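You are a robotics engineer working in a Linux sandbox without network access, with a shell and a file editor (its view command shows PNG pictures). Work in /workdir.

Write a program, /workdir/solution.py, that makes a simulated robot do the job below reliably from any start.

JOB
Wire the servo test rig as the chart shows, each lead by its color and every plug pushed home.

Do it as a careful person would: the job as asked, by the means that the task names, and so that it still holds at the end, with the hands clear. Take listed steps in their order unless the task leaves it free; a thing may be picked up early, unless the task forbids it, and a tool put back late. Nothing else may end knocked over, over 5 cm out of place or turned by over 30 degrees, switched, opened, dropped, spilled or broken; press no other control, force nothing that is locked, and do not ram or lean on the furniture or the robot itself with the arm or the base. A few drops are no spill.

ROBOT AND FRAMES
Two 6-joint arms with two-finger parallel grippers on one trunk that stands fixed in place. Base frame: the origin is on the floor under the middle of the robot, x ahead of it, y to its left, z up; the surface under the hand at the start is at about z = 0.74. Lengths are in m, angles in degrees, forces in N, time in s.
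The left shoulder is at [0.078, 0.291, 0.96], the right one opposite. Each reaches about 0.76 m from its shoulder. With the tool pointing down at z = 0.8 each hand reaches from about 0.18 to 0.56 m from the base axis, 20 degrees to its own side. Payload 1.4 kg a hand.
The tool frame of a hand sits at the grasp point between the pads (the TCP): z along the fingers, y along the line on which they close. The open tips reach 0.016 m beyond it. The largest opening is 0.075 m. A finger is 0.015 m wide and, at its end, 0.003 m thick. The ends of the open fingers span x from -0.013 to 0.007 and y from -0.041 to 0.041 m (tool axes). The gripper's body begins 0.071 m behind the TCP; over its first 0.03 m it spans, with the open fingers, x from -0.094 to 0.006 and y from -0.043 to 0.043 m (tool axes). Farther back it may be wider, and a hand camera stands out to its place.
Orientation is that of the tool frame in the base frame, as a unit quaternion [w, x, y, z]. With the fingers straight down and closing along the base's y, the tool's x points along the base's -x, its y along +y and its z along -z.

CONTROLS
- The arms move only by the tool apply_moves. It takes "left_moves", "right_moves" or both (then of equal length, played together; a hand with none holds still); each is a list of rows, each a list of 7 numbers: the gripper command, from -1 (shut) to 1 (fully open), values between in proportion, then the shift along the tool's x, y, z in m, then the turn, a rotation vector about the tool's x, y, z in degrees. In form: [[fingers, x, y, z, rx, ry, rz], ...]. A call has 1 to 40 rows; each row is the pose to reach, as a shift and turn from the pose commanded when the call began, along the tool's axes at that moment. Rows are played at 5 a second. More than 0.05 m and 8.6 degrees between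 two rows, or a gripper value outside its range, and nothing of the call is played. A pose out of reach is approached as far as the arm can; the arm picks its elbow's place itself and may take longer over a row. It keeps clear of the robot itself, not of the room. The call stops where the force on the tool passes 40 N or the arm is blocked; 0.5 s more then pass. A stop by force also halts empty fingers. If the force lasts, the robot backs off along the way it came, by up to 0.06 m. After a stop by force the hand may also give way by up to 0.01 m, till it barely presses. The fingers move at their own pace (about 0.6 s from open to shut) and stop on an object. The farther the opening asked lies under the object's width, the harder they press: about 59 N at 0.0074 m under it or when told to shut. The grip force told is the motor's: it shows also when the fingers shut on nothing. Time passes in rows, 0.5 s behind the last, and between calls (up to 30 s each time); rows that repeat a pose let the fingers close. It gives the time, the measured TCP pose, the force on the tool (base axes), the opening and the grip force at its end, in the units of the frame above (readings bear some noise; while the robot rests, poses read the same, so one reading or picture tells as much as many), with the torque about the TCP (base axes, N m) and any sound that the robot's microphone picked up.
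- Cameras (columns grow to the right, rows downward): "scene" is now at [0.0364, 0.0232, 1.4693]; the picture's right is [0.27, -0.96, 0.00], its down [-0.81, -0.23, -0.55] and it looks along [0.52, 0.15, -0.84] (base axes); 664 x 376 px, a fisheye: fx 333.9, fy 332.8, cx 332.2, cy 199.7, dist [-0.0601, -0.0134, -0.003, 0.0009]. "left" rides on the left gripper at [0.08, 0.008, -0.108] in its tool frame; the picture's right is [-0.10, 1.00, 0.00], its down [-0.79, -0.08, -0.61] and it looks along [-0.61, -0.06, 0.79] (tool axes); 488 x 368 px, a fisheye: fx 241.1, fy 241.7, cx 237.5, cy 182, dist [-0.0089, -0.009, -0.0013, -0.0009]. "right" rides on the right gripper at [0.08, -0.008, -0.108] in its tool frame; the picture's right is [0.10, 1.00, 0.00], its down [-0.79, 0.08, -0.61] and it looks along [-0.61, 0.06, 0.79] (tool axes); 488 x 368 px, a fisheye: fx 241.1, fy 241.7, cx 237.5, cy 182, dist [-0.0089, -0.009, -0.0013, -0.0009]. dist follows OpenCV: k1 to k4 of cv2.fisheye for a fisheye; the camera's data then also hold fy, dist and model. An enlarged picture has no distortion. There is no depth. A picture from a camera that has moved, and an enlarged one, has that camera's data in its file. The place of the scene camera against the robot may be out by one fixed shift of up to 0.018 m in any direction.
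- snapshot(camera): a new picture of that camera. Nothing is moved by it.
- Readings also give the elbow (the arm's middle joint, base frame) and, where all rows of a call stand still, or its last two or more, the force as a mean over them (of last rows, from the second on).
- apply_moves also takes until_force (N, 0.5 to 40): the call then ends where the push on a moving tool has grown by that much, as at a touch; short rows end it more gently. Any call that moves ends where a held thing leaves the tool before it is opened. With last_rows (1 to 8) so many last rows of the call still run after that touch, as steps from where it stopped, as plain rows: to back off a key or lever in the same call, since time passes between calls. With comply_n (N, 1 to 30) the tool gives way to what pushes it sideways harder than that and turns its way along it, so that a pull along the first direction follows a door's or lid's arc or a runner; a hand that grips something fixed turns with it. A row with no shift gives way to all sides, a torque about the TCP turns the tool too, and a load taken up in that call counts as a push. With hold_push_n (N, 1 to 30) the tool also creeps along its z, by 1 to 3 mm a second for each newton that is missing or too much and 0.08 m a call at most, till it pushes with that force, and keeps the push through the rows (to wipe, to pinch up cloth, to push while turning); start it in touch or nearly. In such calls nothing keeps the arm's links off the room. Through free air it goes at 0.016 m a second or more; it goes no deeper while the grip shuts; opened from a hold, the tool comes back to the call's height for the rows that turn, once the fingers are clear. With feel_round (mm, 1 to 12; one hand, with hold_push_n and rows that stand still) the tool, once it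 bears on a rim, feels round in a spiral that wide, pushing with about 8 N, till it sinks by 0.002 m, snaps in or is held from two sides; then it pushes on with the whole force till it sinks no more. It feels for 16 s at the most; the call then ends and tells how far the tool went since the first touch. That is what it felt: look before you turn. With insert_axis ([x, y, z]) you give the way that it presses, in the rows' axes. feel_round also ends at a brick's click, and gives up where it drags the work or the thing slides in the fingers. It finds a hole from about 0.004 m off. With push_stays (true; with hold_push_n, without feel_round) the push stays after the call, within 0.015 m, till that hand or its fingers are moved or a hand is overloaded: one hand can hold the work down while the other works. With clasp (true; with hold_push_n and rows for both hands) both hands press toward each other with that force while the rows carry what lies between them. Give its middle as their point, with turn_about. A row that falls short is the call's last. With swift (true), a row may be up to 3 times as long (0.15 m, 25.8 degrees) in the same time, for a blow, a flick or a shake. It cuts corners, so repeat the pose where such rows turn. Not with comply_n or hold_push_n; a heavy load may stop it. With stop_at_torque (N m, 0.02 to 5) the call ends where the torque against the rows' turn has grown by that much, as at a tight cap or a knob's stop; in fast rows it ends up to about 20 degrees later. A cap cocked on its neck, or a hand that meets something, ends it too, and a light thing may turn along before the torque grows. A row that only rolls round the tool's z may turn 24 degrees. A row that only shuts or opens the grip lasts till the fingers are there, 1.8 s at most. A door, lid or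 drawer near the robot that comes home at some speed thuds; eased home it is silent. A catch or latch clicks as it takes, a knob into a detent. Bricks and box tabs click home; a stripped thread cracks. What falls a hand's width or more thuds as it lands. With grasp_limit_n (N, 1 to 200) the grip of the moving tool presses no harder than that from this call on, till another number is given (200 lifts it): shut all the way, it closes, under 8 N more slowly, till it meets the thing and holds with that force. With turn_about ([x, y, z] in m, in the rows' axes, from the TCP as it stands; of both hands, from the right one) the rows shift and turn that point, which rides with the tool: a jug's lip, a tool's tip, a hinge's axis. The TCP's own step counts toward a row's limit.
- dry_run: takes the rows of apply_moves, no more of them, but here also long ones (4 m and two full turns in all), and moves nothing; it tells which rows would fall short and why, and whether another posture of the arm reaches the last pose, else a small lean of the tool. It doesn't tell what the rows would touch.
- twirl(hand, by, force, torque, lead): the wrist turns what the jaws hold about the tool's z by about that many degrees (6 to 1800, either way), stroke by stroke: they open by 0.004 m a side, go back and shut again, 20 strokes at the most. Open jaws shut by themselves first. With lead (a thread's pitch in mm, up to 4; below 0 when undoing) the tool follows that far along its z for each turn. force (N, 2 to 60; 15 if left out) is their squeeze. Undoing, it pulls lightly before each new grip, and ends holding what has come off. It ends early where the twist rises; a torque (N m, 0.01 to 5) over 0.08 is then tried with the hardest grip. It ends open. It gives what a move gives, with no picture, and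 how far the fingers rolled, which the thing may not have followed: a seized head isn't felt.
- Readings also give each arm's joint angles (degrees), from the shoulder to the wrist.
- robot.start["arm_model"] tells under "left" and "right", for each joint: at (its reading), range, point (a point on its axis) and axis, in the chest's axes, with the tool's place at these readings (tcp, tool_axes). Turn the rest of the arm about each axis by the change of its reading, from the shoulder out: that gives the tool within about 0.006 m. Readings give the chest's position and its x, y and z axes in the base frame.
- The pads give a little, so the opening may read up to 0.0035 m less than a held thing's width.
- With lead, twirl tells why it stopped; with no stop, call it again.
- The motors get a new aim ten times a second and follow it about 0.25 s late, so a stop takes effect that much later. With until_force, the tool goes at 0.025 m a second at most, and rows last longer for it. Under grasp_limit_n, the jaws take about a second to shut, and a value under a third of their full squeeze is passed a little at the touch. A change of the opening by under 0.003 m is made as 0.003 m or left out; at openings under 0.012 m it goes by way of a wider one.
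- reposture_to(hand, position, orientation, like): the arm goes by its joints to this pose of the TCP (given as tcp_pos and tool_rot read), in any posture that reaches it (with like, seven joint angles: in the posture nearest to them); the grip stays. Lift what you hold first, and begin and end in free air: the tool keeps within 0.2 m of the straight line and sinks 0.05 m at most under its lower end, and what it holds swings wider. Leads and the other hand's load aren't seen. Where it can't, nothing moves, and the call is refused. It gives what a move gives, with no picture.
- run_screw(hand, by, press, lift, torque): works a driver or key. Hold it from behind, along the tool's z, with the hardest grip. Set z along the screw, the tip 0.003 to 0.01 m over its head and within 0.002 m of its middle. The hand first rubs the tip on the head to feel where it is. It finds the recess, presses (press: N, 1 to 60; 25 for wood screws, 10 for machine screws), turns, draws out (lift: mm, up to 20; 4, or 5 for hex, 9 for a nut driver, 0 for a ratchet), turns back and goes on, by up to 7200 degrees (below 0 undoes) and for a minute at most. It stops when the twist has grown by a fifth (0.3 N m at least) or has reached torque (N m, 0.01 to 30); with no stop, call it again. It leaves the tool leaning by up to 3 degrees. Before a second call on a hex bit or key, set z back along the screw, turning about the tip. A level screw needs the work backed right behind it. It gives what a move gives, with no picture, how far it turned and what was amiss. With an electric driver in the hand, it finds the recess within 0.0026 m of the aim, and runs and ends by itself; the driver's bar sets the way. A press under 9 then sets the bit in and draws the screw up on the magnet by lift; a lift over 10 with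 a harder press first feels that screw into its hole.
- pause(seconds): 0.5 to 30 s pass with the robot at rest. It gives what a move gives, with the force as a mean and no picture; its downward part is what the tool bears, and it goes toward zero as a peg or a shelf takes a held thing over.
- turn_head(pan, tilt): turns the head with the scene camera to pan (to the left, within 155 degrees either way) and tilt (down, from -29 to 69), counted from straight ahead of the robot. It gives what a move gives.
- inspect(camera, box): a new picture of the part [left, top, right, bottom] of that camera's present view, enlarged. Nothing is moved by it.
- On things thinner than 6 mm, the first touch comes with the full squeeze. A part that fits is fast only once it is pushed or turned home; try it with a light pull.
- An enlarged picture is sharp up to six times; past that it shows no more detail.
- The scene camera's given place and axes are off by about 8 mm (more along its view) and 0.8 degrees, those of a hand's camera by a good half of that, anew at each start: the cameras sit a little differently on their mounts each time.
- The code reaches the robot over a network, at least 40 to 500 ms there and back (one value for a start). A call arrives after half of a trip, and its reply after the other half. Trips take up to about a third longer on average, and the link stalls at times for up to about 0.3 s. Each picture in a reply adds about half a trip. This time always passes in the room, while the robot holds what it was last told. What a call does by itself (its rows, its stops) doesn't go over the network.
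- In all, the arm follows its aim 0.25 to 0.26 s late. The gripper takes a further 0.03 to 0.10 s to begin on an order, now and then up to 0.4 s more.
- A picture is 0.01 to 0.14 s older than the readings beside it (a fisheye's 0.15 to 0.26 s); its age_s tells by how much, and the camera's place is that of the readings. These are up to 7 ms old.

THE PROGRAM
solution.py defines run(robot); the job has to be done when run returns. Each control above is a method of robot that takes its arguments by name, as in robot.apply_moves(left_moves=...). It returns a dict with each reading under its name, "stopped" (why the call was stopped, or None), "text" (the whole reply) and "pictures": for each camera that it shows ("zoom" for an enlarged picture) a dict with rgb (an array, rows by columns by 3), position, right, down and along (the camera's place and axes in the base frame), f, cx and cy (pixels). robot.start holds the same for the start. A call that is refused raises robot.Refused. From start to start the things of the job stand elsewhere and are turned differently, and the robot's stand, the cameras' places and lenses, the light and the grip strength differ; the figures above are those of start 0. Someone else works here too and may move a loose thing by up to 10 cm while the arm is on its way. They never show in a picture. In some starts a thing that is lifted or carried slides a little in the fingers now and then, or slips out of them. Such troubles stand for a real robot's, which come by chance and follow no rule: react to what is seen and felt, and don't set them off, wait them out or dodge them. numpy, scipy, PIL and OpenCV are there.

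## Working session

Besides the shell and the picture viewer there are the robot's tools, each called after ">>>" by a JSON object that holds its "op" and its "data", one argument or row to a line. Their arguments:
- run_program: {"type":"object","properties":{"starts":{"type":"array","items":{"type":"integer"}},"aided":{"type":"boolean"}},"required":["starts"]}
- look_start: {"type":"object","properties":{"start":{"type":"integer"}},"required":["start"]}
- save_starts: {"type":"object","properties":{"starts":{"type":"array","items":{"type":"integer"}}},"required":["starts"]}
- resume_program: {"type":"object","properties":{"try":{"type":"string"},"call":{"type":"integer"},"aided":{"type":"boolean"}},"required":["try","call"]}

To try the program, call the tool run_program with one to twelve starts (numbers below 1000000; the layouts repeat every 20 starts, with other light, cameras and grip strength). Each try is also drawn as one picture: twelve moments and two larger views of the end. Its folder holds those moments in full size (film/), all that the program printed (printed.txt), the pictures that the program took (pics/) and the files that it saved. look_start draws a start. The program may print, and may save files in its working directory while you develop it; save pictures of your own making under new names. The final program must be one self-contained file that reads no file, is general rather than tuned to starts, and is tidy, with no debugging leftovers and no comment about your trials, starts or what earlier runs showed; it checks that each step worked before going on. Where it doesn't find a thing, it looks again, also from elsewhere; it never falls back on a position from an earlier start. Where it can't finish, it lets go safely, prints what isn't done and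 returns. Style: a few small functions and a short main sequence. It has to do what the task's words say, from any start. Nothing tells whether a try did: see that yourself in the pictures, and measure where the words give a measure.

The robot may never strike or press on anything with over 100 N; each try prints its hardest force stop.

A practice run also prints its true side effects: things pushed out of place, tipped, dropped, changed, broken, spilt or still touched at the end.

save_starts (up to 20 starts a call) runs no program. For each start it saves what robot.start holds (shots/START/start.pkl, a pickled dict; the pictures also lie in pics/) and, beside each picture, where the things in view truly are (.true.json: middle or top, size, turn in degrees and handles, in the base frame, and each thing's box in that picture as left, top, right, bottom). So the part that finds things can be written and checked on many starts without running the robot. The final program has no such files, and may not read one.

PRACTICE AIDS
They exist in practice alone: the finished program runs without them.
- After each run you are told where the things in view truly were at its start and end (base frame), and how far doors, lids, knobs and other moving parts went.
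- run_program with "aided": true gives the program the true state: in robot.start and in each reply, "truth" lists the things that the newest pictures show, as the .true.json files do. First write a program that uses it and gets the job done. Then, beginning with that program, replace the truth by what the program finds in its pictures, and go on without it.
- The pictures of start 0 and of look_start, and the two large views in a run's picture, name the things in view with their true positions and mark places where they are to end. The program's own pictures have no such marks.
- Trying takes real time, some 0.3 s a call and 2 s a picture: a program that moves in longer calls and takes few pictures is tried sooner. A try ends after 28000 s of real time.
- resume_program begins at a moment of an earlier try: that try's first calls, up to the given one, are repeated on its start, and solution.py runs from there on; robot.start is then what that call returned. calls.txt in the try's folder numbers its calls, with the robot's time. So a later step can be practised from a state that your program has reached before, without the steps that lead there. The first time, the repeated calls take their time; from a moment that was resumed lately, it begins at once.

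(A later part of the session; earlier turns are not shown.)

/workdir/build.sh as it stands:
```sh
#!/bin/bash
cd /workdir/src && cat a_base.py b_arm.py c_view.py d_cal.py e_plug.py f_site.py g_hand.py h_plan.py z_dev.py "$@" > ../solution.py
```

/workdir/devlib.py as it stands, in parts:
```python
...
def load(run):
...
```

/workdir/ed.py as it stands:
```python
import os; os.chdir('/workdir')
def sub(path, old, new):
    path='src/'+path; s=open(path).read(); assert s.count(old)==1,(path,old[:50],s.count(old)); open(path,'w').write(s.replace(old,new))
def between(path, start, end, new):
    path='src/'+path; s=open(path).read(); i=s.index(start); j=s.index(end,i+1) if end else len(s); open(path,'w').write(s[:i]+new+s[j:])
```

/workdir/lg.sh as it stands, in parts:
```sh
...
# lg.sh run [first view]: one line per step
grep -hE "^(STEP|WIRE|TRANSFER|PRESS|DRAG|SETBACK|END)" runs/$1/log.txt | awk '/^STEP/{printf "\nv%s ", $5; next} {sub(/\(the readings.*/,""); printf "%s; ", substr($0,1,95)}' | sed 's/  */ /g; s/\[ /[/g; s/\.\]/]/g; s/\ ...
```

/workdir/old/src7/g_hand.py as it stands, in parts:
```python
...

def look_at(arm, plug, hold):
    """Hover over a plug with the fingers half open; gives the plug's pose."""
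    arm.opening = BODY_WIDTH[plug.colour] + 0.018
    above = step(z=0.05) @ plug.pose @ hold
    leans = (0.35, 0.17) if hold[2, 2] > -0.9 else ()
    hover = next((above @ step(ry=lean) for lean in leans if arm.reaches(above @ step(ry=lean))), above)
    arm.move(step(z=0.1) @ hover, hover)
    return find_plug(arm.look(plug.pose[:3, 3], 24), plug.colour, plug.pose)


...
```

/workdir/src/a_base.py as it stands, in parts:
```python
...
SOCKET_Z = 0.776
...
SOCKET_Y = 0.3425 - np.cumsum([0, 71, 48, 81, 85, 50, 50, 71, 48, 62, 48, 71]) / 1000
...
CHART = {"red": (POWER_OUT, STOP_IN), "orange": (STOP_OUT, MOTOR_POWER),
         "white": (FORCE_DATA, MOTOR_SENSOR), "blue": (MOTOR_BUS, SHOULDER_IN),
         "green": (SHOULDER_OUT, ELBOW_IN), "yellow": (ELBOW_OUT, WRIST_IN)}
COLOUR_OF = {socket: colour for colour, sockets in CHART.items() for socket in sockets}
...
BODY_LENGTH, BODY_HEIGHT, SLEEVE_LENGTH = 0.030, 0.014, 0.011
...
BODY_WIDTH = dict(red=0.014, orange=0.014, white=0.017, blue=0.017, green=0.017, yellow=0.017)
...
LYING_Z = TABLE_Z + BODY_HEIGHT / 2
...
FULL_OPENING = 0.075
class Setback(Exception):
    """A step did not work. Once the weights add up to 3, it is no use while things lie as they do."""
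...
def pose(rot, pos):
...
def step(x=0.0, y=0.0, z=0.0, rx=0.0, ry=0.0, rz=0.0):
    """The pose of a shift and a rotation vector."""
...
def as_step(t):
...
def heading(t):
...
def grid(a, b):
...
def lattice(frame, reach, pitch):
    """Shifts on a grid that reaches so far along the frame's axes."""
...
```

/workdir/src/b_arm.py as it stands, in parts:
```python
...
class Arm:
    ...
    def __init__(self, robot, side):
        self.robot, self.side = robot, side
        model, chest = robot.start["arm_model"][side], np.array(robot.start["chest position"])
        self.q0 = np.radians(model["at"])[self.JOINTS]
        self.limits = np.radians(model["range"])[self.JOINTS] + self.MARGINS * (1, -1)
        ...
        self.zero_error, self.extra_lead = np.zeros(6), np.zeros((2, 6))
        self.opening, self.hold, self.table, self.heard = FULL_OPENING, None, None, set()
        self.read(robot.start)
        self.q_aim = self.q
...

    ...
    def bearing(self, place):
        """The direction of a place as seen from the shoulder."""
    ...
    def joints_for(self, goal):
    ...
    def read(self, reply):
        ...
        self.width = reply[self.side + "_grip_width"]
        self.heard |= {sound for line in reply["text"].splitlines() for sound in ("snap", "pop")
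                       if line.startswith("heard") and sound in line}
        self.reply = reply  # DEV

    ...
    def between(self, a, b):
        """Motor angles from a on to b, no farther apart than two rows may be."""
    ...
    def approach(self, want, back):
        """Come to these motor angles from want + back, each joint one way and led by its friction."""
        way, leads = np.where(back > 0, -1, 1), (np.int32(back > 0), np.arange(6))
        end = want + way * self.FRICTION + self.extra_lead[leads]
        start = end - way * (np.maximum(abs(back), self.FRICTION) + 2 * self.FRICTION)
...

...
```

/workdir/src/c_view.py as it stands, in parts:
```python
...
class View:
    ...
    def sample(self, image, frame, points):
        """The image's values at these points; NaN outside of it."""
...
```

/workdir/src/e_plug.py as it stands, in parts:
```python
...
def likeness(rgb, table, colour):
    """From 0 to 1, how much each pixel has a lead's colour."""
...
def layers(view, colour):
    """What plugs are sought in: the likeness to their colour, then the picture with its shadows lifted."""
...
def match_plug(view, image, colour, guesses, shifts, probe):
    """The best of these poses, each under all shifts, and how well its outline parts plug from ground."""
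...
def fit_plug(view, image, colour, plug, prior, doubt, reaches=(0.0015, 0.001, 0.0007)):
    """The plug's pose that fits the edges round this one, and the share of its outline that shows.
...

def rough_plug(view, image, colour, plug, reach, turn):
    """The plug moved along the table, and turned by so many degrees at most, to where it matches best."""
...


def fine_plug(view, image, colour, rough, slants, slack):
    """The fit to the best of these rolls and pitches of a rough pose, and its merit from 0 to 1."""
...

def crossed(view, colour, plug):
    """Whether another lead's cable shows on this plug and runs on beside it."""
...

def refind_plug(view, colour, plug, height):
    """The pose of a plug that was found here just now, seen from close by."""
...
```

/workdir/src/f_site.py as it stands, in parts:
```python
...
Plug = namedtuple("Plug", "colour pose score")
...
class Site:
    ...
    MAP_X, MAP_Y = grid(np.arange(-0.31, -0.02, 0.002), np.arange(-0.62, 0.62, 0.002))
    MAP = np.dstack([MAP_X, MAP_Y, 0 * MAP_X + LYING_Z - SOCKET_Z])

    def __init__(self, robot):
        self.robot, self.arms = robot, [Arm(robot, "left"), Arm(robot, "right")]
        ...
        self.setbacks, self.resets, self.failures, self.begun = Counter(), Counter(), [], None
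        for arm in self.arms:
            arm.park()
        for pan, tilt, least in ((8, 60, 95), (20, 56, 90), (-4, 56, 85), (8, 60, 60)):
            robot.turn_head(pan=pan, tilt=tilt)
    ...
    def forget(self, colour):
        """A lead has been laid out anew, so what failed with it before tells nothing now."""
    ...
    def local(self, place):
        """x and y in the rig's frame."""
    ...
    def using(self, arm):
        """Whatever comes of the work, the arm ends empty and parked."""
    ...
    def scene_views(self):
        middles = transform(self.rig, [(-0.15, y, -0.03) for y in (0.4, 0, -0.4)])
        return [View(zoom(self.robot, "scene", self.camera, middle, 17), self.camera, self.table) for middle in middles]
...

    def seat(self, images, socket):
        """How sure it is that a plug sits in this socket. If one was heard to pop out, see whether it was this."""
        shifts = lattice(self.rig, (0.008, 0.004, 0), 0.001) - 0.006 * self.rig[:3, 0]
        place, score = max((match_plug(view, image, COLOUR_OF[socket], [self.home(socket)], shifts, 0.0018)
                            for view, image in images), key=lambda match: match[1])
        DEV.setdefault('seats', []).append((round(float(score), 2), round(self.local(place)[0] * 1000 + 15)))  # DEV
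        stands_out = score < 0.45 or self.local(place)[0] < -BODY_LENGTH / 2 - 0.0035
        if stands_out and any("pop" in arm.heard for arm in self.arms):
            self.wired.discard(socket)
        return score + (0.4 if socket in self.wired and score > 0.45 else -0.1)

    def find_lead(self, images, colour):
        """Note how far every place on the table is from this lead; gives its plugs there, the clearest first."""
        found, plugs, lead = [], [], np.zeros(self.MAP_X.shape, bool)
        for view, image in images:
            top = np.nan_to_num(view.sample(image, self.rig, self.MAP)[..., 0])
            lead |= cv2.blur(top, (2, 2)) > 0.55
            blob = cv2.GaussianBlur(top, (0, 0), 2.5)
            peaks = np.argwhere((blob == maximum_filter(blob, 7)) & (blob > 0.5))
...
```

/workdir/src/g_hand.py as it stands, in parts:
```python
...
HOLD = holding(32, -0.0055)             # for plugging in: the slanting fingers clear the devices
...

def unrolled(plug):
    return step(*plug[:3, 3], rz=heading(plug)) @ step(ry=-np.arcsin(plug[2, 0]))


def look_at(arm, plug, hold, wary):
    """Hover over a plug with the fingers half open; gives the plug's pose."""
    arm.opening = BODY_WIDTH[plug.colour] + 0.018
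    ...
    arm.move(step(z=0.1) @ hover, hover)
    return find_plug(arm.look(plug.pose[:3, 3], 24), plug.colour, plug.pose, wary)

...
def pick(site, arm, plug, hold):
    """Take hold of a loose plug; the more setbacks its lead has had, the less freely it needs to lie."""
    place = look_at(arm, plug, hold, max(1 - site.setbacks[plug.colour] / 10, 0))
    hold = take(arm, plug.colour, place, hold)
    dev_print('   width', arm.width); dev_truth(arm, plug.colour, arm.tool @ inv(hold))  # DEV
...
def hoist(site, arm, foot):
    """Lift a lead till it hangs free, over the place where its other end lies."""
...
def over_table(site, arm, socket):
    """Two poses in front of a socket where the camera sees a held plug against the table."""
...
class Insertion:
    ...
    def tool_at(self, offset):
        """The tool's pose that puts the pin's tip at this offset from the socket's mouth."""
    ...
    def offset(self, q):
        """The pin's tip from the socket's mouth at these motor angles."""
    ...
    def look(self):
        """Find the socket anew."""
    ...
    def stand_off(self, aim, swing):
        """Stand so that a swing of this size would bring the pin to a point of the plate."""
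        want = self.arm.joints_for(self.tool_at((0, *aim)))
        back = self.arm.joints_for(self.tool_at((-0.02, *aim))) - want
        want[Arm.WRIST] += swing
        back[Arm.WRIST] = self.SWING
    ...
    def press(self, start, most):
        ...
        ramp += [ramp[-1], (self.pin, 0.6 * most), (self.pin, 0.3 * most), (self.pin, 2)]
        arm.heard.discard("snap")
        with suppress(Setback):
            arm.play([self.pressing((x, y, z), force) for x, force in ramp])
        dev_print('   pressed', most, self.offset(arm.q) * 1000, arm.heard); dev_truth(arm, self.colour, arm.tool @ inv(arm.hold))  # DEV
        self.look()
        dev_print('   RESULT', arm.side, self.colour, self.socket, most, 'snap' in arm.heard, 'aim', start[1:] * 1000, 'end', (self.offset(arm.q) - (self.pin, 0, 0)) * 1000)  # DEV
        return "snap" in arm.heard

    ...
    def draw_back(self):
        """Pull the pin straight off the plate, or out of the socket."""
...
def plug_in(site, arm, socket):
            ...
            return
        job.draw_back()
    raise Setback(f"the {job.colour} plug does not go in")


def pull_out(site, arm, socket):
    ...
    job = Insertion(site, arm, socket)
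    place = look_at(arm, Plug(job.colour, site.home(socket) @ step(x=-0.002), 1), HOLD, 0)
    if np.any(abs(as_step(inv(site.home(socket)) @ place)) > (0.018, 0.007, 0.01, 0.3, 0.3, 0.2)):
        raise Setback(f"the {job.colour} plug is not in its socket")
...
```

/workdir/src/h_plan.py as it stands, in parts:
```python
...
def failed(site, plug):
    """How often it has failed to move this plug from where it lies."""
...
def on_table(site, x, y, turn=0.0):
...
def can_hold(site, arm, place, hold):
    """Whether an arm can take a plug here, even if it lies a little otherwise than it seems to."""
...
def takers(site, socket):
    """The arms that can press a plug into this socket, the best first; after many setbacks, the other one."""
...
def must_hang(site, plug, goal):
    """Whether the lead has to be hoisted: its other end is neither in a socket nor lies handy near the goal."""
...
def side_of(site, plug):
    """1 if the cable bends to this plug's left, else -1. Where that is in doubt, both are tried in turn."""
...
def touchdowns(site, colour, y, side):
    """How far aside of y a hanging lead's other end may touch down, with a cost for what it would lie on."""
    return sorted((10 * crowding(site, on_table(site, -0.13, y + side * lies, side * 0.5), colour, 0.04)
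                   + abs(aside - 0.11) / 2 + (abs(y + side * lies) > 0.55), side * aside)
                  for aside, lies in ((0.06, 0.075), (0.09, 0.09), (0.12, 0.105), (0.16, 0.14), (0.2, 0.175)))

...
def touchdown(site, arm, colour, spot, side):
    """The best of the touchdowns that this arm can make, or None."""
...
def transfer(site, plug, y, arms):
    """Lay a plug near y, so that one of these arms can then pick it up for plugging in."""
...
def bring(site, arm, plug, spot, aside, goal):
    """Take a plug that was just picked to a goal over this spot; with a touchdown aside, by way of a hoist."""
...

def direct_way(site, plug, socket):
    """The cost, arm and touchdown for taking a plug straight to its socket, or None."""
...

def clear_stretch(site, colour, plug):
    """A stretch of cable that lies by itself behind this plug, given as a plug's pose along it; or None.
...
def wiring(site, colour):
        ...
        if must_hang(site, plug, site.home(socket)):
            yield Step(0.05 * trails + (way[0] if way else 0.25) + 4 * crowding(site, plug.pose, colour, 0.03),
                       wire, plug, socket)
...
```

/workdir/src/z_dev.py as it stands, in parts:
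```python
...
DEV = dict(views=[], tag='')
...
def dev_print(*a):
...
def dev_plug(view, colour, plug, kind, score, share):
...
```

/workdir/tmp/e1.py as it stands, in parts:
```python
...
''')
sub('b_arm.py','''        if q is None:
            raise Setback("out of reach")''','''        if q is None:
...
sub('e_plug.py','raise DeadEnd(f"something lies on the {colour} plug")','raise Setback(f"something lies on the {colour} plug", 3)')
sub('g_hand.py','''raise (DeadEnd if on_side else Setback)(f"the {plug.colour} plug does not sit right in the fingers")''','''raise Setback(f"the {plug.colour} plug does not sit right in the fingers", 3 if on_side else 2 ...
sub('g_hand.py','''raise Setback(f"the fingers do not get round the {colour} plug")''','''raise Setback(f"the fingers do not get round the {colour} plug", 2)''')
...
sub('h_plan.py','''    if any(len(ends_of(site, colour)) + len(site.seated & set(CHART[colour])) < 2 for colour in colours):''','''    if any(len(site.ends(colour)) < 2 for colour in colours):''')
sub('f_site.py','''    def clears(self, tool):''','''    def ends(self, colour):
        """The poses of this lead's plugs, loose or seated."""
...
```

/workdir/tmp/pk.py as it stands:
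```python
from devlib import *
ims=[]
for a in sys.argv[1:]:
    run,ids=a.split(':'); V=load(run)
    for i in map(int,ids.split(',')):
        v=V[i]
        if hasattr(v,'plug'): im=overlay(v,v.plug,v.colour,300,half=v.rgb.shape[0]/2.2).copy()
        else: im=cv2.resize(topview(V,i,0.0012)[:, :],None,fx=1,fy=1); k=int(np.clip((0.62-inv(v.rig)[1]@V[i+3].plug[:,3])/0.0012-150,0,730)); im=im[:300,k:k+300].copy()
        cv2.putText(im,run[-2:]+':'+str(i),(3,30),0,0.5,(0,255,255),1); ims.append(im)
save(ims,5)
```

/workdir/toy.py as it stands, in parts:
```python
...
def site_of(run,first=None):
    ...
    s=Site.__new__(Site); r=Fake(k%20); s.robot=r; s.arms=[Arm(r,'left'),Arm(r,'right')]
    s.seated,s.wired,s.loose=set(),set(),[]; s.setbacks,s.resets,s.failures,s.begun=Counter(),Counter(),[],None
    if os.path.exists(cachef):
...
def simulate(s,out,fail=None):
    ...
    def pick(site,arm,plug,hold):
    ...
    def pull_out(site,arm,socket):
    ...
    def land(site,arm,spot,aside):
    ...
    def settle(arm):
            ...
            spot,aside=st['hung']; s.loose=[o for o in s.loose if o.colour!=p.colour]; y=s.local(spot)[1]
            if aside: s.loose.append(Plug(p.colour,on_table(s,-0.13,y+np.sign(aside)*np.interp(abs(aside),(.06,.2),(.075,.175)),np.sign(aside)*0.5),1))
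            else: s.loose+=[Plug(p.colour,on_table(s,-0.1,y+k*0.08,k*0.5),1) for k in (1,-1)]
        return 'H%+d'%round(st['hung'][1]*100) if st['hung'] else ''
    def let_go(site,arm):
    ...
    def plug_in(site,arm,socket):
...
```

View /workdir/tmp/a.png

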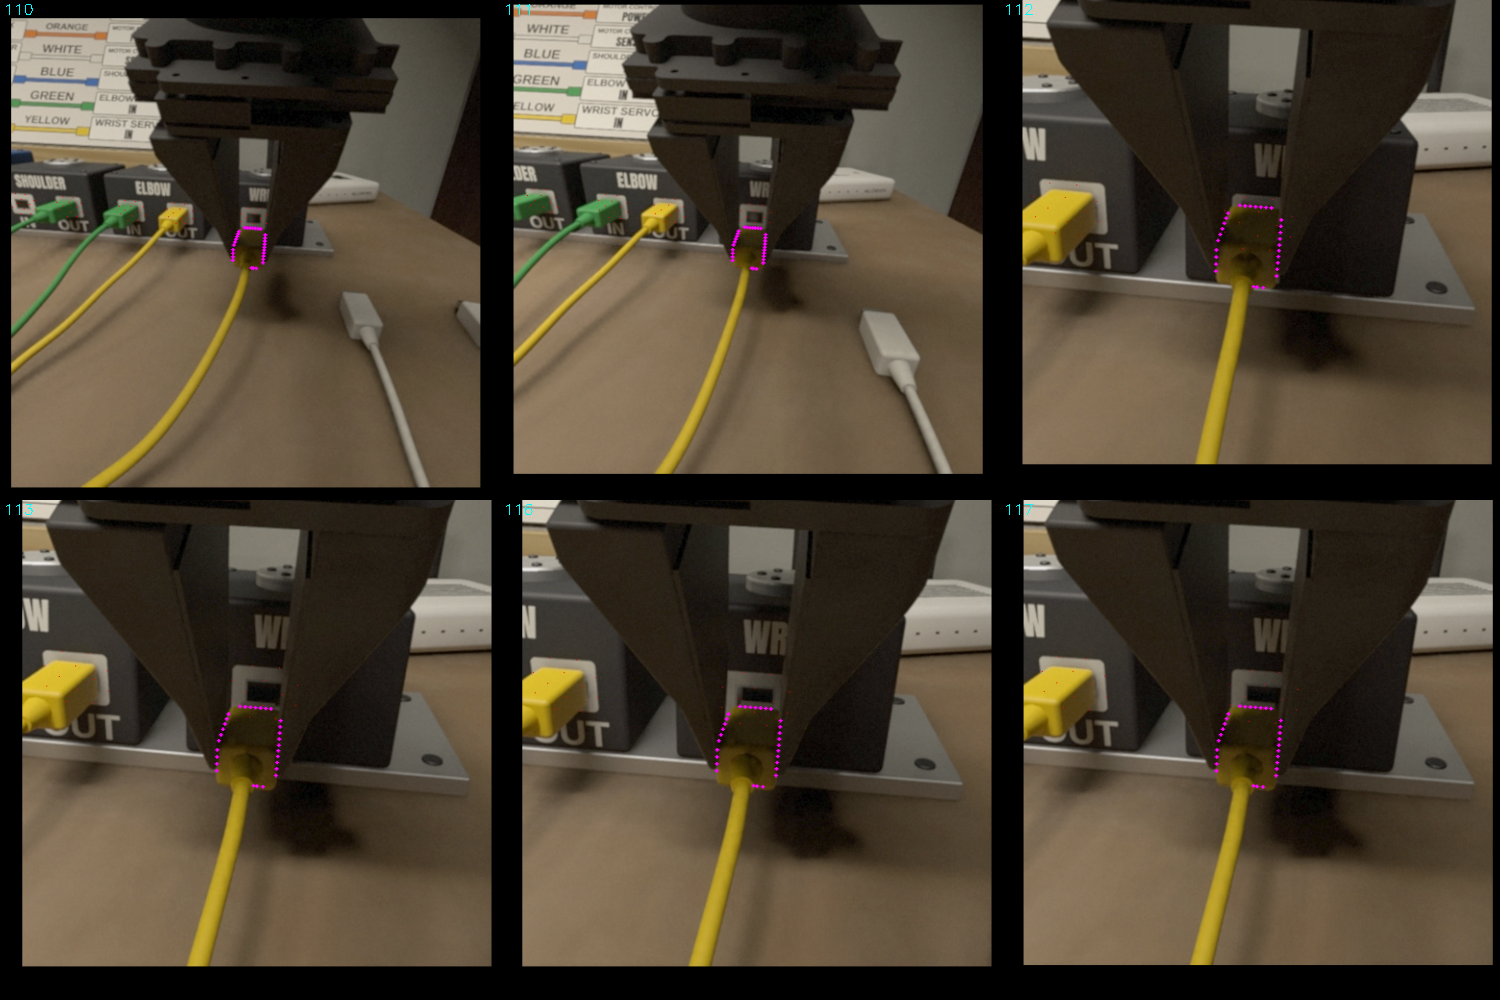

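```bash
cd /workdir && ./py -c "
from devlib import *
A=pickle.load(open('runs/028_start65/appr.pkl','rb'))
import re
L=open('runs/028_start65/log.txt').read()
ts=[(float(a),int(b)) for a,b in re.findall(r'STEP t ([\d.]+) view (\d+)',L)]
t0=[t for t,v in ts if v==102][0]; t1=[t for t,v in ts if v==121][0]
for side,t,want,way,back,aim,q,op in A:
    if t0<t<t1 and op==0: print(t,way,np.degrees(back).round(3))
"
```

```text
790.9 [-1  1 -1 -1 -1 -1] [ 0.01 -3.38  5.54  1.5   0.    0.01]
796.8 [-1  1 -1 -1 -1 -1] [ 0.01 -3.31  5.51  1.5   0.    0.  ]
799.3 [-1  1 -1 -1 -1 -1] [ 0.01 -3.31  5.51  1.5   0.    0.  ]
801.8 [-1  1 -1 -1 -1 -1] [ 0.01 -3.31  5.51  1.5   0.    0.  ]
804.3 [-1  1 -1 -1 -1 -1] [ 0.01 -3.31  5.51  1.5   0.    0.  ]
808.8 [ 1  1 -1 -1  1  1] [-0.01 -3.31  5.53  1.5  -0.01 -0.01]
811.3 [ 1  1 -1 -1  1  1] [-0.01 -3.31  5.53  1.5  -0.01 -0.01]
813.8 [ 1  1 -1 -1  1  1] [-0.01 -3.31  5.53  1.5  -0.01 -0.01]
816.3 [ 1  1 -1 -1  1  1] [-0.01 -3.31  5.53  1.5  -0.01 -0.01]
820.8 [-1  1 -1 -1 -1 -1] [ 0.   -3.31  5.52  1.5   0.    0.  ]
825.3 [ 1  1 -1 -1  1  1] [-0.01 -3.31  5.53  1.5  -0.01 -0.01]
827.8 [ 1  1 -1 -1  1  1] [-0.01 -3.31  5.53  1.5  -0.01 -0.01]
832.2 [-1  1 -1 -1 -1 -1] [ 0.   -3.31  5.52  1.5   0.    0.  ]
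836.6 [ 1  1 -1 -1  1  1] [-0.01 -3.31  5.53  1.5  -0.01 -0.01]
841.0 [-1  1 -1 -1 -1 -1] [ 0.01 -3.31  5.52  1.5   0.    0.01]
845.7 [ 1  1 -1 -1  1  1] [-0.01 -3.31  5.53  1.5  -0.01 -0.01]
```

```bash
cd /workdir && ./py pk.py 028_start64:39@-200,42,46,47,49@-200,52,53,54,55,56@-200
```

```text
(no output)
```

View /workdir/tmp/a.png

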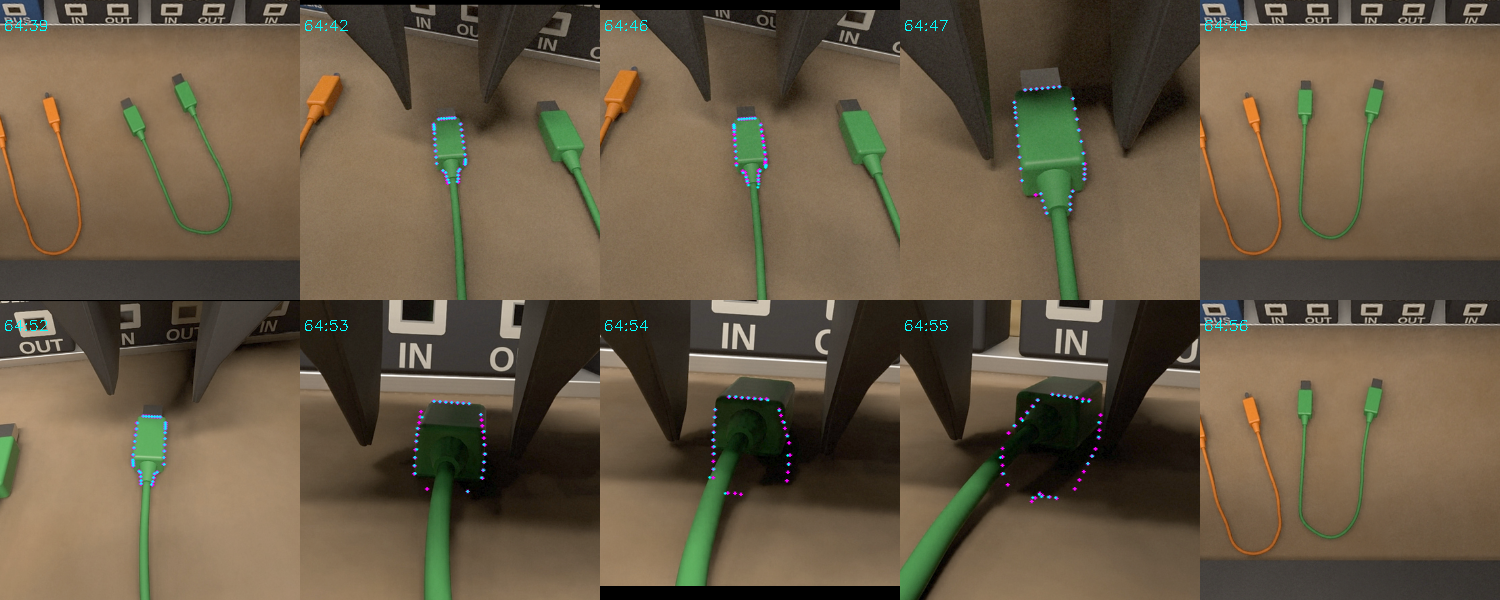

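```bash
cd /workdir && python3 - <<'E'
import re,glob,numpy as np
rows=[]
for f in sorted(glob.glob('runs/02[68]_start*/log.txt')):
    if '34' in f: continue
    L=open(f).read()
    for m in re.finditer(r'find0.02 #(\d+) (\w+) score (\S+) share (\S+) \[(.*?)\] \[(.*?)\].*\n\s+find0.10 #\d+ \w+ score (\S+) share (\S+) \[(.*?)\] \[(.*?)\].*\n\s+chosen #\d+ \w+ score (\S+) share \S+ \[(.*?)\] \[(.*?)\]',L):
        a=[float(x) for x in m[6].split()]; c=[float(x) for x in m[13].split()]; z=float(m[12].split()[2])
        rows.append((f[5:8]+'_'+f[14:16],m[1],m[2],a,c,z,float(m[11])))
print(len(rows))
for r in rows:
    if max(map(abs,r[4]))>3.5: print(r)
E
```

```text
402
('026_20', '32', 'green', [0.03, -5.46], [0.03, -5.46], 743.26, 0.95)
('026_20', '46', 'green', [0.95, -7.97], [0.95, -7.97], 742.37, 0.92)
('026_22', '20', 'blue', [0.21, -3.63], [0.21, -3.63], 746.48, 0.96)
('026_22', '46', 'green', [-0.47, -3.91], [-0.47, -3.91], 743.25, 0.9)
('026_26', '81', 'green', [-13.07, 0.05], [-13.07, 0.05], 748.0, 0.84)
('026_26', '198', 'blue', [0.04, -3.65], [0.04, -3.65], 747.91, 0.93)
('026_28', '45', 'green', [-0.05, -3.75], [-0.05, -3.75], 745.75, 0.95)
('026_28', '110', 'yellow', [1.52, -5.19], [1.89, 9.33], 756.62, 0.63)
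('026_37', '14', 'blue', [-0.49, -4.95], [-0.49, -4.95], 746.42, 0.93)
('026_37', '20', 'blue', [-0.13, -4.82], [-0.13, -4.82], 746.02, 0.96)
('026_37', '159', 'blue', [-0.93, -5.95], [-0.93, -5.95], 746.06, 0.95)
('026_38', '38', 'green', [-0.29, -4.74], [-0.29, -4.74], 745.93, 0.85)
('026_38', '91', 'yellow', [1.75, -5.18], [1.75, -5.18], 743.65, 0.71)
('026_39', '32', 'blue', [-0.03, -5.15], [-0.03, -5.15], 747.01, 0.97)
('026_39', '92', 'yellow', [0.95, 0.24], [0.99, -7.3], 750.02, 0.84)
('026_52', '191', 'blue', [-0.79, -4.22], [-0.79, -4.22], 747.19, 0.94)
('028_61', '33', 'blue', [24.51, 0.43], [25.05, 0.05], 751.45, 0.89)
('028_61', '80', 'green', [0.31, -4.6], [0.31, -4.6], 744.63, 0.95)
('028_61', '178', 'white', [4.67, -0.31], [-20.74, 1.29], 753.61, 0.89)
('028_63', '179', 'blue', [-1.64, -4.31], [-1.64, -4.31], 746.24, 0.97)
('028_64', '42', 'green', [-0.55, -11.13], [-0.55, -11.13], 746.16, 0.88)
('028_64', '52', 'green', [0.45, -7.91], [0.45, -7.91], 743.64, 0.96)
('028_64', '188', 'blue', [0.12, -5.06], [0.12, -5.06], 748.68, 0.93)
('028_65', '21', 'blue', [0.19, -5.25], [0.19, -5.25], 744.94, 0.97)
('028_65', '196', 'blue', [0.58, -4.69], [0.58, -4.69], 745.51, 0.97)
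('028_65', '209', 'blue', [-1.92, -4.43], [-1.92, -4.43], 745.6, 0.95)
('028_67', '51', 'green', [0.59, -7.58], [0.59, -7.58], 743.73, 0.93)
('028_67', '164', 'blue', [-1.46, -4.24], [-1.46, -4.24], 746.04, 0.96)
('028_69', '161', 'blue', [-0.03, -5.19], [-0.03, -5.19], 745.7, 0.96)
('028_70', '52', 'green', [-0.57, -3.82], [-0.57, -3.82], 745.83, 0.94)
('028_71', '165', 'blue', [-1.0, -4.81], [-1.0, -4.81], 746.19, 0.95)
('028_72', '135', 'yellow', [-4.96, -0.75], [-4.96, -0.75], 749.73, 0.88)
('028_72', '191', 'blue', [-1.53, -4.18], [-1.53, -4.18], 746.22, 0.94)
('028_74', '46', 'red', [1.55, 7.69], [1.55, 7.69], 749.21, 0.9)
('028_74', '52', 'red', [10.37, 0.04], [10.37, 0.04], 748.51, 0.89)
('028_74', '65', 'green', [0.16, -5.62], [0.16, -5.62], 745.46, 0.94)
('028_74', '208', 'blue', [-0.12, -5.67], [-0.12, -5.67], 746.25, 0.95)
('028_75', '47', 'green', [0.89, -7.06], [0.89, -7.06], 744.54, 0.92)
('028_75', '203', 'blue', [-0.29, -5.31], [-0.29, -5.31], 746.01, 0.96)
('028_76', '51', 'green', [0.44, -3.8], [0.44, -3.8], 746.81, 0.93)
('028_76', '168', 'blue', [-0.13, -8.14], [-0.13, -8.14], 746.06, 0.95)
```

```bash
cd /workdir && cat > tmp/flat.py <<'E'
from devlib import *
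for run,ids in (('028_start64',(42,52,188)),('028_start67',(51,)),('028_start76',(168,)),('028_start74',(46,52,208)),('028_start61',(33,178))):
    V=load(run)
    for i in ids:
        v=V[i]; c=v.colour; image=layers(v,c); p=v.plug; p=step(*p[:2,3],LYING_Z,rz=heading(p))
        rough=rough_plug(v,image,c,p,0.03,24); o=[]
        for sl in (0.02,0.005,0.002):
            m,q=fine_plug(v,image,c,rough,[(0,0)],sl); o.append('%.2f %s %s'%(m+sl,((q-p)[:3,3]*1000).round(1),(as_step(step(rz=-heading(q))@q)[3:5]*57.3).round(1)))
        print(run[-2:],i,c,' | '.join(o))
E
./py tmp/flat.py
```

```text
64 42 green 0.95 [-0.3 -0.1 -0.3] [ -1.  -10.4] | 0.87 [ 0.9  0.5 -0.7] [-0.1  0. ] | 0.87 [ 0.8  0.5 -0.6] [-0.  0.]
64 52 green 0.97 [ 0.1 -0.  -3.5] [ 0.1 -7.5] | 0.95 [ 0.7 -0.2 -3.3] [ 0.1 -0. ] | 0.95 [ 0.6 -0.2 -3.2] [0. 0.]
64 188 blue 0.93 [0.5 0.1 1.6] [ 0.2 -0.7] | 0.93 [1.  0.2 1.1] [0. 0.] | 0.93 [1.  0.2 1.1] [0. 0.]
67 51 green 0.95 [-0.2  0.1 -2.9] [ 0.7 -6.5] | 0.90 [ 1.3 -0.7 -4.1] [0.1 0. ] | 0.91 [ 1.4 -0.7 -4.2] [0. 0.]
76 168 blue 0.97 [ 0.3  0.3 -1.5] [ 0.1 -9.9] | 0.91 [ 0.2  0.3 -0.5] [-0.1 -0. ] | 0.91 [ 0.2  0.3 -0.5] [-0. -0.]
74 46 red 0.94 [-0.2 -0.4  1.5] [1.5 6.9] | 0.85 [-1.  -2.9 -2.6] [0.1 0.1] | 0.85 [-1.1 -2.9 -2.7] [0. 0.]
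74 52 red 0.93 [-0.   0.   1.5] [10.5  0. ] | 0.74 [-7.4  6.4 12. ] [0.1 0. ] | 0.76 [-7.4  6.4 12. ] [0. 0.]
74 208 blue 0.98 [ 0.2 -0.2 -1.1] [-0.1 -6.6] | 0.96 [ 0.9 -0.6 -1.4] [-0.  0.] | 0.96 [ 0.9 -0.6 -1.4] [-0.  0.]
61 33 blue 0.86 [-0.1  0.2  4.7] [24.9  0.3] | 0.54 [ 0.3 -2.9  1.4] [0. 0.] | 0.52 [ 0.4 -3.2  0.9] [0. 0.]
61 178 white 0.58 [2.6 2.5 2.6] [2.6 0.8] | 0.57 [2.5 2.4 2.6] [0. 0.] | 0.57 [2.5 2.4 2.6] [0. 0.]
```

```bash
cd /workdir && rm -rf old/src9 && cp -r src old/src9 && cat > tmp/e2.py <<'E'
import sys; sys.path.insert(0,'/workdir')
from ed import *
# approach directions
sub('b_arm.py','''        way, leads = np.where(back > 0, -1, 1), (np.int32(back > 0), np.arange(6))
''','''        falls = back > 0.002
        way, leads = np.where(falls, -1, 1), (np.int32(falls), np.arange(6))
''')
sub('g_hand.py','''        want = self.arm.joints_for(self.tool_at((0, *aim)))
        back = self.arm.joints_for(self.tool_at((-0.02, *aim))) - want
''','''        want, home = self.arm.joints_for(self.tool_at((0, *aim))), self.site.home(self.socket)
        back = np.subtract(*(self.arm.joints_for(home @ step(x) @ HOLD) for x in (-0.03, -0.01)))
''')
# sounds
sub('b_arm.py','''        self.opening, self.hold, self.table, self.heard = FULL_OPENING, None, None, set()''','''        self.opening, self.hold, self.table, self.snapped = FULL_OPENING, None, None, False''')
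sub('b_arm.py','''        self.heard |= {sound for line in reply["text"].splitlines() for sound in ("snap", "pop")
                       if line.startswith("heard") and sound in line}
''','''        self.snapped |= any(line.startswith("heard") and "snap" in line for line in reply["text"].splitlines())
''')
sub('g_hand.py','''        arm.heard.discard("snap")
''','''        arm.snapped = False
''')
sub('g_hand.py','''self.offset(arm.q) * 1000, arm.heard)''','''self.offset(arm.q) * 1000, arm.snapped)''')
sub('g_hand.py',"""most, 'snap' in arm.heard,""","""most, arm.snapped,""")
sub('g_hand.py','''        return "snap" in arm.heard''','''        return arm.snapped''')
sub('g_hand.py','''    job.draw_back()
    arm.heard.discard("pop")
''','''    job.draw_back()
''')
# seats
sub('f_site.py','''        for arm in self.arms:
            arm.heard.clear()
''','')
between('f_site.py','    def seat(self, images, socket):','    def find_lead(','''    def seat(self, images, socket):
        """How sure it is that a plug sits in this socket. One that has crept out of it no longer counts as wired."""
        colour, home = COLOUR_OF[socket], self.home(socket)
        view, image = images[np.argmin(abs(self.SCENE_Y - SOCKET_Y[socket]))]
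        shifts = lattice(self.rig, (0.008, 0.004, 0), 0.001) - 0.006 * self.rig[:3, 0]
        place, score = match_plug(view, image, colour, [home], shifts, 0.0018)
        depth = 0  # DEV
        if socket in self.wired and score > 0.45:
            place, _ = fit_plug(view, image, colour, place, place, (0.003, 0.003, 0.0001, 0.01, 0.01, 0.05), (0.002, 0.0015, 0.001))
            depth = (inv(home) @ place)[0, 3]
            if self.wired.setdefault(socket, np.clip(depth, -0.001, 0.0005)) - depth > 0.0015 + 0.0001 * self.setbacks[colour]:
                dev_print('CREPT', colour, socket, depth * 1000)  # DEV
                del self.wired[socket]
                self.setbacks[colour] += 1
        DEV.setdefault('seats', []).append((round(float(score), 2), round(float(depth) * 1000, 1)))  # DEV
        return score + (0.4 if socket in self.wired and score > 0.45 else -0.1)

''')
E
python3 tmp/e2.py; grep -n "wired" src/[a-h]*.py | cut -c1-170
```

```text
src/f_site.py:18:        self.seated, self.wired, self.loose = set(), set(), []
src/f_site.py:40:        return sorted(set(COLOUR_OF) - (self.wired & self.seated))
src/f_site.py:105:        """How sure it is that a plug sits in this socket. One that has crept out of it no longer counts as wired."""
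src/f_site.py:111:        if socket in self.wired and score > 0.45:
src/f_site.py:114:            if self.wired.setdefault(socket, np.clip(depth, -0.001, 0.0005)) - depth > 0.0015 + 0.0001 * self.setbacks[colour]:
src/f_site.py:116:                del self.wired[socket]
src/f_site.py:119:        return score + (0.4 if socket in self.wired and score > 0.45 else -0.1)
src/g_hand.py:333:    site.wired.discard(socket)
src/g_hand.py:340:            site.wired.add(socket)
src/g_hand.py:355:    site.wired.discard(socket)
src/h_plan.py:278:    steps = [Step(0.9 if socket in site.wired else -1, rewire, Plug(colour, site.home(socket), 1), socket)
src/h_plan.py:279:             for socket in seated if len(seated) == 1 or socket not in site.wired]
```

```bash
cd /workdir && cat > tmp/e3.py <<'E'
import sys; sys.path.insert(0,'/workdir')
from ed import *
between('f_site.py','    def seat(self, images, socket):','    def find_lead(','''    def seat(self, images, socket):
        """How sure it is that a plug sits in this socket. One that has crept out no longer counts as wired."""
        colour, home = COLOUR_OF[socket], self.home(socket)
        view, image = images[np.argmin(abs(self.SCENE_Y - SOCKET_Y[socket]))]
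        shifts = lattice(self.rig, (0.008, 0.004, 0), 0.001) - 0.006 * self.rig[:3, 0]
        place, score = match_plug(view, image, colour, [home], shifts, 0.0018)
        DEV.setdefault('seats', []).append([round(float(score), 2)])  # DEV
        if socket not in self.wired or score < 0.45:
            return score - 0.1
        doubt = (0.003, 0.003, 0.0001, 0.01, 0.01, 0.05)
        depth = (inv(home) @ fit_plug(view, image, colour, place, place, doubt, (0.002, 0.0015, 0.001))[0])[0, 3]
        DEV['seats'][-1].append(round(float(depth) * 1000, 1))  # DEV
        first = self.depths.setdefault(socket, np.clip(depth, -0.001, 0.0005))
        if first - depth > 0.0015 + 0.0001 * self.setbacks[colour]:
            dev_print('CREPT', colour, socket, depth * 1000)  # DEV
            self.wired.remove(socket)
            self.setbacks[colour] += 1
            del self.depths[socket]
        return score + 0.4

''')
sub('f_site.py','''        self.seated, self.wired, self.loose = set(), set(), []
''','''        self.seated, self.wired, self.depths, self.loose = set(), set(), {}, []
''')
sub('f_site.py','''    MAP = np.dstack([MAP_X, MAP_Y, 0 * MAP_X + LYING_Z - SOCKET_Z])
''','''    MAP = np.dstack([MAP_X, MAP_Y, 0 * MAP_X + LYING_Z - SOCKET_Z])
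    SCENE_Y = np.array([0.4, 0, -0.4])          # the middles of the scene camera's enlarged pictures
''')
sub('f_site.py','''for y in (0.4, 0, -0.4)])''','''for y in self.SCENE_Y])''')
# finding a plug, and whether it lies free
between('e_plug.py','def crossed(view, colour, plug):','def refind_plug(','''def crossed(view, colour, plug, fast):
    """Whether another lead's cable runs over this plug, or one of the fast leads runs where the fingers go."""
    x, y = grid(np.arange(-0.02, 0.0151, 0.0005), np.array([-2, 0, 2, -11, 11, -13, 13, -15, 15]) / 1000)
    top = np.nan_to_num(view.sample(view.rgb, plug, np.dstack([x, y, 0 * x + BODY_HEIGHT / 2])))
    shares = {other: likeness(top, view.table, other).mean(0) for other in CHART if other != colour}
    return any(min(share[:3].mean(), share[3:5].max()) > 0.06 or other in fast and share[3:].mean() > 0.09
               for other, share in shares.items())


def find_plug(view, colour, plug):
    """The pose of a plug near this one, seen from above, and its merit. It may lie aslant on a cable, or on its side."""
    image = layers(view, colour)
    rough = rough_plug(view, image, colour, plug, 0.03, 24)
    rolls = range(-45, 46, 15) if BODY_WIDTH[colour] == BODY_HEIGHT else range(-75, 91, 15)
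    merit, plug = max(fine_plug(view, image, colour, rough, [(0, 0)], 0.02),
                      fine_plug(view, image, colour, step(z=0.002) @ rough, product(rolls, range(-14, 15, 7)), 0.1),
                      key=lambda fit: fit[0])
    pitch, most = -np.arcsin(plug[2, 0]), max(plug[2, 3] - LYING_Z, 0) / (BODY_LENGTH / 2)
    plug = step(*plug[:3, 3], rz=heading(plug)) @ step(ry=np.clip(pitch, -most, most)) @ inv(unrolled(plug)) @ plug
    dev_plug(view, colour, plug, 'chosen', merit, 0)  # DEV
    if merit < 0.52:
        raise Setback(f"the {colour} plug is not where it was", 2)
    return plug, merit


''')
sub('g_hand.py','''def unrolled(plug):
    return step(*plug[:3, 3], rz=heading(plug)) @ step(ry=-np.arcsin(plug[2, 0]))


''','')
sub('e_plug.py','''def rough_plug(view''','''def unrolled(plug):
    return step(*plug[:3, 3], rz=heading(plug)) @ step(ry=-np.arcsin(plug[2, 0]))


def rough_plug(view''')
sub('g_hand.py','''def look_at(arm, plug, hold, wary):
    """Hover over a plug with the fingers half open; gives the plug's pose."""''','''def look_at(arm, plug, hold):
    """Hover over a plug with the fingers half open, and take a picture."""''')
sub('g_hand.py','''    return find_plug(arm.look(plug.pose[:3, 3], 24), plug.colour, plug.pose, wary)''','''    return arm.look(plug.pose[:3, 3], 24)''')
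sub('g_hand.py','''    place = look_at(arm, plug, hold, max(1 - site.setbacks[plug.colour] / 10, 0))
''','''    view, wary = look_at(arm, plug, hold), max(1 - site.setbacks[plug.colour] / 10, 0)
    place, merit = find_plug(view, plug.colour, plug.pose)
    if merit < 0.52 + 0.2 * wary or wary and crossed(view, plug.colour, place, [COLOUR_OF[s] for s in site.seated]):
        raise Setback(f"the {plug.colour} plug does not lie free", 3)
''')
sub('g_hand.py','''    place = look_at(arm, Plug(job.colour, site.home(socket) @ step(x=-0.002), 1), HOLD, 0)
''','''    plug = Plug(job.colour, site.home(socket) @ step(x=-0.002), 1)
    place, _ = find_plug(look_at(arm, plug, HOLD), plug.colour, plug.pose)
''')
# landings
sub('h_plan.py','''on_table(site, -0.13, y + side * lies, side * 0.5)''','''on_table(site, -0.105, y + side * lies, side * 0.6)''')
sub('h_plan.py','''((0.06, 0.075), (0.09, 0.09), (0.12, 0.105), (0.16, 0.14), (0.2, 0.175))''','''((0.06, 0.1), (0.09, 0.11), (0.12, 0.12), (0.16, 0.145), (0.2, 0.175))''')
between('h_plan.py','def direct_way(site, plug, socket):','def clear_stretch(','''def landing_before(site, arm, socket, side):
    """The cost, spot and touchdown for laying a lead out in front of a socket, or None.
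    The spot may lie off the socket, so that the other end keeps clear of the next lead."""
    ways = []
    for off in (0, 0.025, 0.05):
        spot = on_table(site, -0.095, SOCKET_Y[socket] - side * off)
        if down := touchdown(site, arm, COLOUR_OF[socket], spot, side):
            ways.append((down[0] + off, spot, down[1]))
    return min(ways, key=lambda way: way[0], default=None)


def direct_way(site, plug, socket):
    """The arm, cost, spot and touchdown for taking a plug straight to its socket, or None."""
    for arm in takers(site, socket):
        if can_hold(site, arm, plug.pose, HOLD):
            hangs = must_hang(site, plug, site.home(socket))
            if way := landing_before(site, arm, socket, side_of(site, plug)) if hangs else (0, None, 0):
                return arm, *way
    return None


def wire(site, plug, socket):
    """Bring a plug into its socket, or to where the socket's arm can take it."""
    site.begun, way = plug.colour, direct_way(site, plug, socket)
    if way is None or failed(site, plug) % 3 == 2:
        return transfer(site, plug, SOCKET_Y[socket], takers(site, socket))
    arm, _, spot, aside = way
    dev_print('WIRE', plug.colour, site.local(plug.pose) * 1000, '->', socket, arm.side, 'bearing', round(np.degrees(arm.bearing(site.home(socket)))), aside, aside and round((site.local(spot)[1] - SOCKET_Y[socket]) * 1000))  # DEV
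    with site.using(arm):
        pick(site, arm, plug, HOLD)
        bring(site, arm, plug, spot, aside, over_table(site, arm, socket)[0])
        plug_in(site, arm, socket)


def rewire(site, plug, socket):
    """Pull a plug out and put it in anew. If its lead's other end is loose, the lead is laid out anew on the way."""
    other = sum(CHART[plug.colour]) - socket
    side = np.sign(other - socket) * -(-1) ** site.resets[plug.colour]
    for arm in takers(site, socket)[:1]:
        dev_print('PRESS', plug.colour, socket, arm.side)  # DEV
        with site.using(arm):
            pull_out(site, arm, socket)
            if other not in site.seated and (way := landing_before(site, arm, socket, side)):
                site.resets[plug.colour] += 1
                hoist(site, arm, way[1])
                site.forget(plug.colour)
                land(site, arm, *way[1:])
            plug_in(site, arm, socket)


''')
sub('h_plan.py','''(way[0] if way else 0.25)''','''(way[1] if way else 0.25)''')
E
python3 tmp/e3.py; ./build.sh; sed -i 's/s.seated,s.wired,s.loose=set(),set(),\[\];/s.seated,s.wired,s.loose,s.depths=set(),set(),[],{};/; s/np.interp(abs(aside),(.06,.2),(.075,.175))/np.interp(abs(aside),(.06,.12,.2),(.1,.12,.175))/' toy.py
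sed -i "s/st\['hung'\]\[1\]\*100) if/st['hung'][1]*100)+'@%d'%round(s.local(st['hung'][0])[1]*100) if/" toy.py
sed -i 's/s\/something lies on\/covered\//s\/does not lie free\/covered\//; s/DRAG|/DRAG|CREPT|/' lg.sh
cat > tmp/cr.py <<'E'
from devlib import *
import re
for run in sys.argv[1:]:
    V=load(run); L=open(f'/workdir/runs/{run}/log.txt').read(); wired=[]; press=False
    for line in L.splitlines():
        if line.startswith('STEP'): wired=eval(line.split('wired ')[1]); press=False
        press|=line.startswith('PRESS')
        m=re.match(r'\s+chosen #(\d+) (\w+) score (\S+)',line)
        if m and not press:
            v=V[int(m[1])]; a,b=crossed(v,m[2],v.plug,[COLOUR_OF[k] for k in wired]),crossed(v,m[2],v.plug,[])
            if a: print(run,m[1],m[2],'over' if b else 'beside')
E
(./py tmp/cr.py $(cd runs; ls -d 028_start* 026_start*) > tmp/s1.txt & ./py toy.py 020_start0 021_start12 028_start64 028_start69 028_start72 028_start65; wait); cat tmp/s1.txt
```

```text
020_start0 0.52 0.04 12: r0 W -34>-49,-9/0; r0 W -27>-41,-9/0; l1 B 28>49,-9/0H-12@50; l0 B 38>41,-9/0; r:G8(-17); r:G9(-23); l:R0(24); l:R1(19); r:Y11(4)H+6@-37; r:Y10(-26); l:O2(-3)H-12@22; l:O4(10); r0 W -41>14,-9/27H-12@14; l:W5(2); l:W3(14); l:B6(49)H-12@1; r:B7(-11) | 12 14s
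021_start12 0.47 0.14 12: r1 W -35>-49,-9/0; r0 W -30>-42,-9/0; l0 B 34>49,-9/0; l0 B 27>41,-9/0; r:G9(-21); r:G8(-16); l:R0(20); l:R1(14); l1 Y 2>-25,-9/0H+20@-26; r:Y11(-25)H+6@-37; r1 Y -26>-28,-9/0; r:Y10(-28); l:O2(-4)H-12@22; l1 O 10>6,-9/0; l:O4(6); l:B7(41)H+12@-11; l1 B 0>-3,-9/0; l:B6(-3); r0 W -42>1,-9/0H-6@2; l:W3(1)H-12@14; l1 W 2>0,-9/0; l:W5(0) | 12 48s
028_start64 0.47 0.19 12: r0 W -39>-49,-9/0; r0 W -32>-42,-9/0; l0 B 39>49,-9/0; l0 B 32>41,-9/0; l:G8(-17); r:G9(-24); l1 R 19>33,-9/0; l:R0(33)H-12@34; l1 R 22>27,-9/0; l:R1(27); l:Y10(12)H-6@-27; r1 Y -37>-34,-9/0; r:Y11(-34); l1 O -1>21,-9/0H-12@22; l1 O 10>6,-9/0; l:O2(21); l:O4(6); l:B7(41)H+12@-11; l1 B 0>-3,-9/0; l:B6(-3); r0 W -42>2,-9/28H-6@2; l:W3(2)H-20@19; l1 W 1>0,-9/0; l:W5(0) | 12 55s
028_start69 0.51 0.16 12: r0 W -35>-49,-9/0; r0 W -29>-42,-9/0; l1 B 36>49,-9/0; l1 B 29>41,-9/0; r:G9(-21); r:G8(-14); l:R0(24); l:R1(18); r:Y11(3)H+6@-37; r:Y10(-26); l:O2(-2)H-12@22; l:O4(10); r0 W -42>3,-15/0H-12@4; l:W3(3)H-12@14; l:W5(2); l:B7(41)H+6@-14; l:B6(-3) | 12 47s
028_start72 0.47 0.14 12: r1 W -35>-49,-9/0; r0 W -30>-42,-9/0; l0 B 34>49,-9/0; l0 B 27>41,-9/0; r:G9(-21); r:G8(-16); l:R0(20); l:R1(14); l1 Y 2>-25,-9/0H+20@-26; r:Y11(-25)H+6@-37; r1 Y -26>-28,-9/0; r:Y10(-28); l:O2(-4)H-12@22; l1 O 10>6,-9/0; l:O4(6); l:B7(41)H+12@-11; l1 B 0>-3,-9/0; l:B6(-3); r0 W -42>1,-9/0H-6@2; l:W3(1)H-12@14; l1 W 2>0,-9/0; l:W5(0) | 12 48s
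028_start65 0.52 0.06 12: r0 W -38>-49,-9/2; r0 W -32>-41,-9/2; l0 B 39>49,-9/2; l0 B 32>41,-9/2; r:G9(-21); r:G8(-14); l:R0(26); l:R1(19); r:Y11(3)H+6@-37; r:Y10(-26); l:O2(0)H-12@22; l:O4(10); r0 W -41>11,-7/30H-12@12; l:W3(11); l:W5(0); l:B7(41)H+6@-14; l:B6(-3) | 12 13s
026_start33 170 blue beside
026_start34 97 yellow beside
026_start34 304 blue over
026_start34 314 yellow over
026_start34 335 yellow over
026_start34 355 yellow over
026_start34 376 yellow over
026_start34 433 yellow over
026_start37 209 orange beside
026_start37 218 orange beside
028_start65 209 blue beside
028_start69 108 yellow beside
028_start70 165 blue beside
```

```bash
cd /workdir && ./lg.sh 026_start37 195 | head -6; ./lg.sh 028_start70 140 | head -5; ./py pk.py 026_start37:209,218 028_start65:206@-120,209,210 028_start70:162@-120,165,166,167,168
```

```text
v206 T orange [-118 -224] >[-95 220] -1 l 1 -0.12; !! no fit
v215 T orange [-134 -177] >[-95 220] -1 l 1 -0.12; 
v221 W orange [-116 122] >4 l b-21 0; 
v234 W orange [-92 217] >2 l b2 0; 
v248 T white [-89 -417] >[-75 120] 28 r 0 -0.12; 
v255 W white [-80 107] >3 l b-9 0; 
v148 W blue [-96 492] >6 l b-34 -0.06; 
v162 W blue [-103 -149] >7 r b28 0; 
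v175 T white [-91 -420] >[-95 140] 29 r 0 -0.12; 
v181 W white [-103 137] >3 l b-14 0; 
v195 W white [-106 22] >5 l b-29 0; 
```

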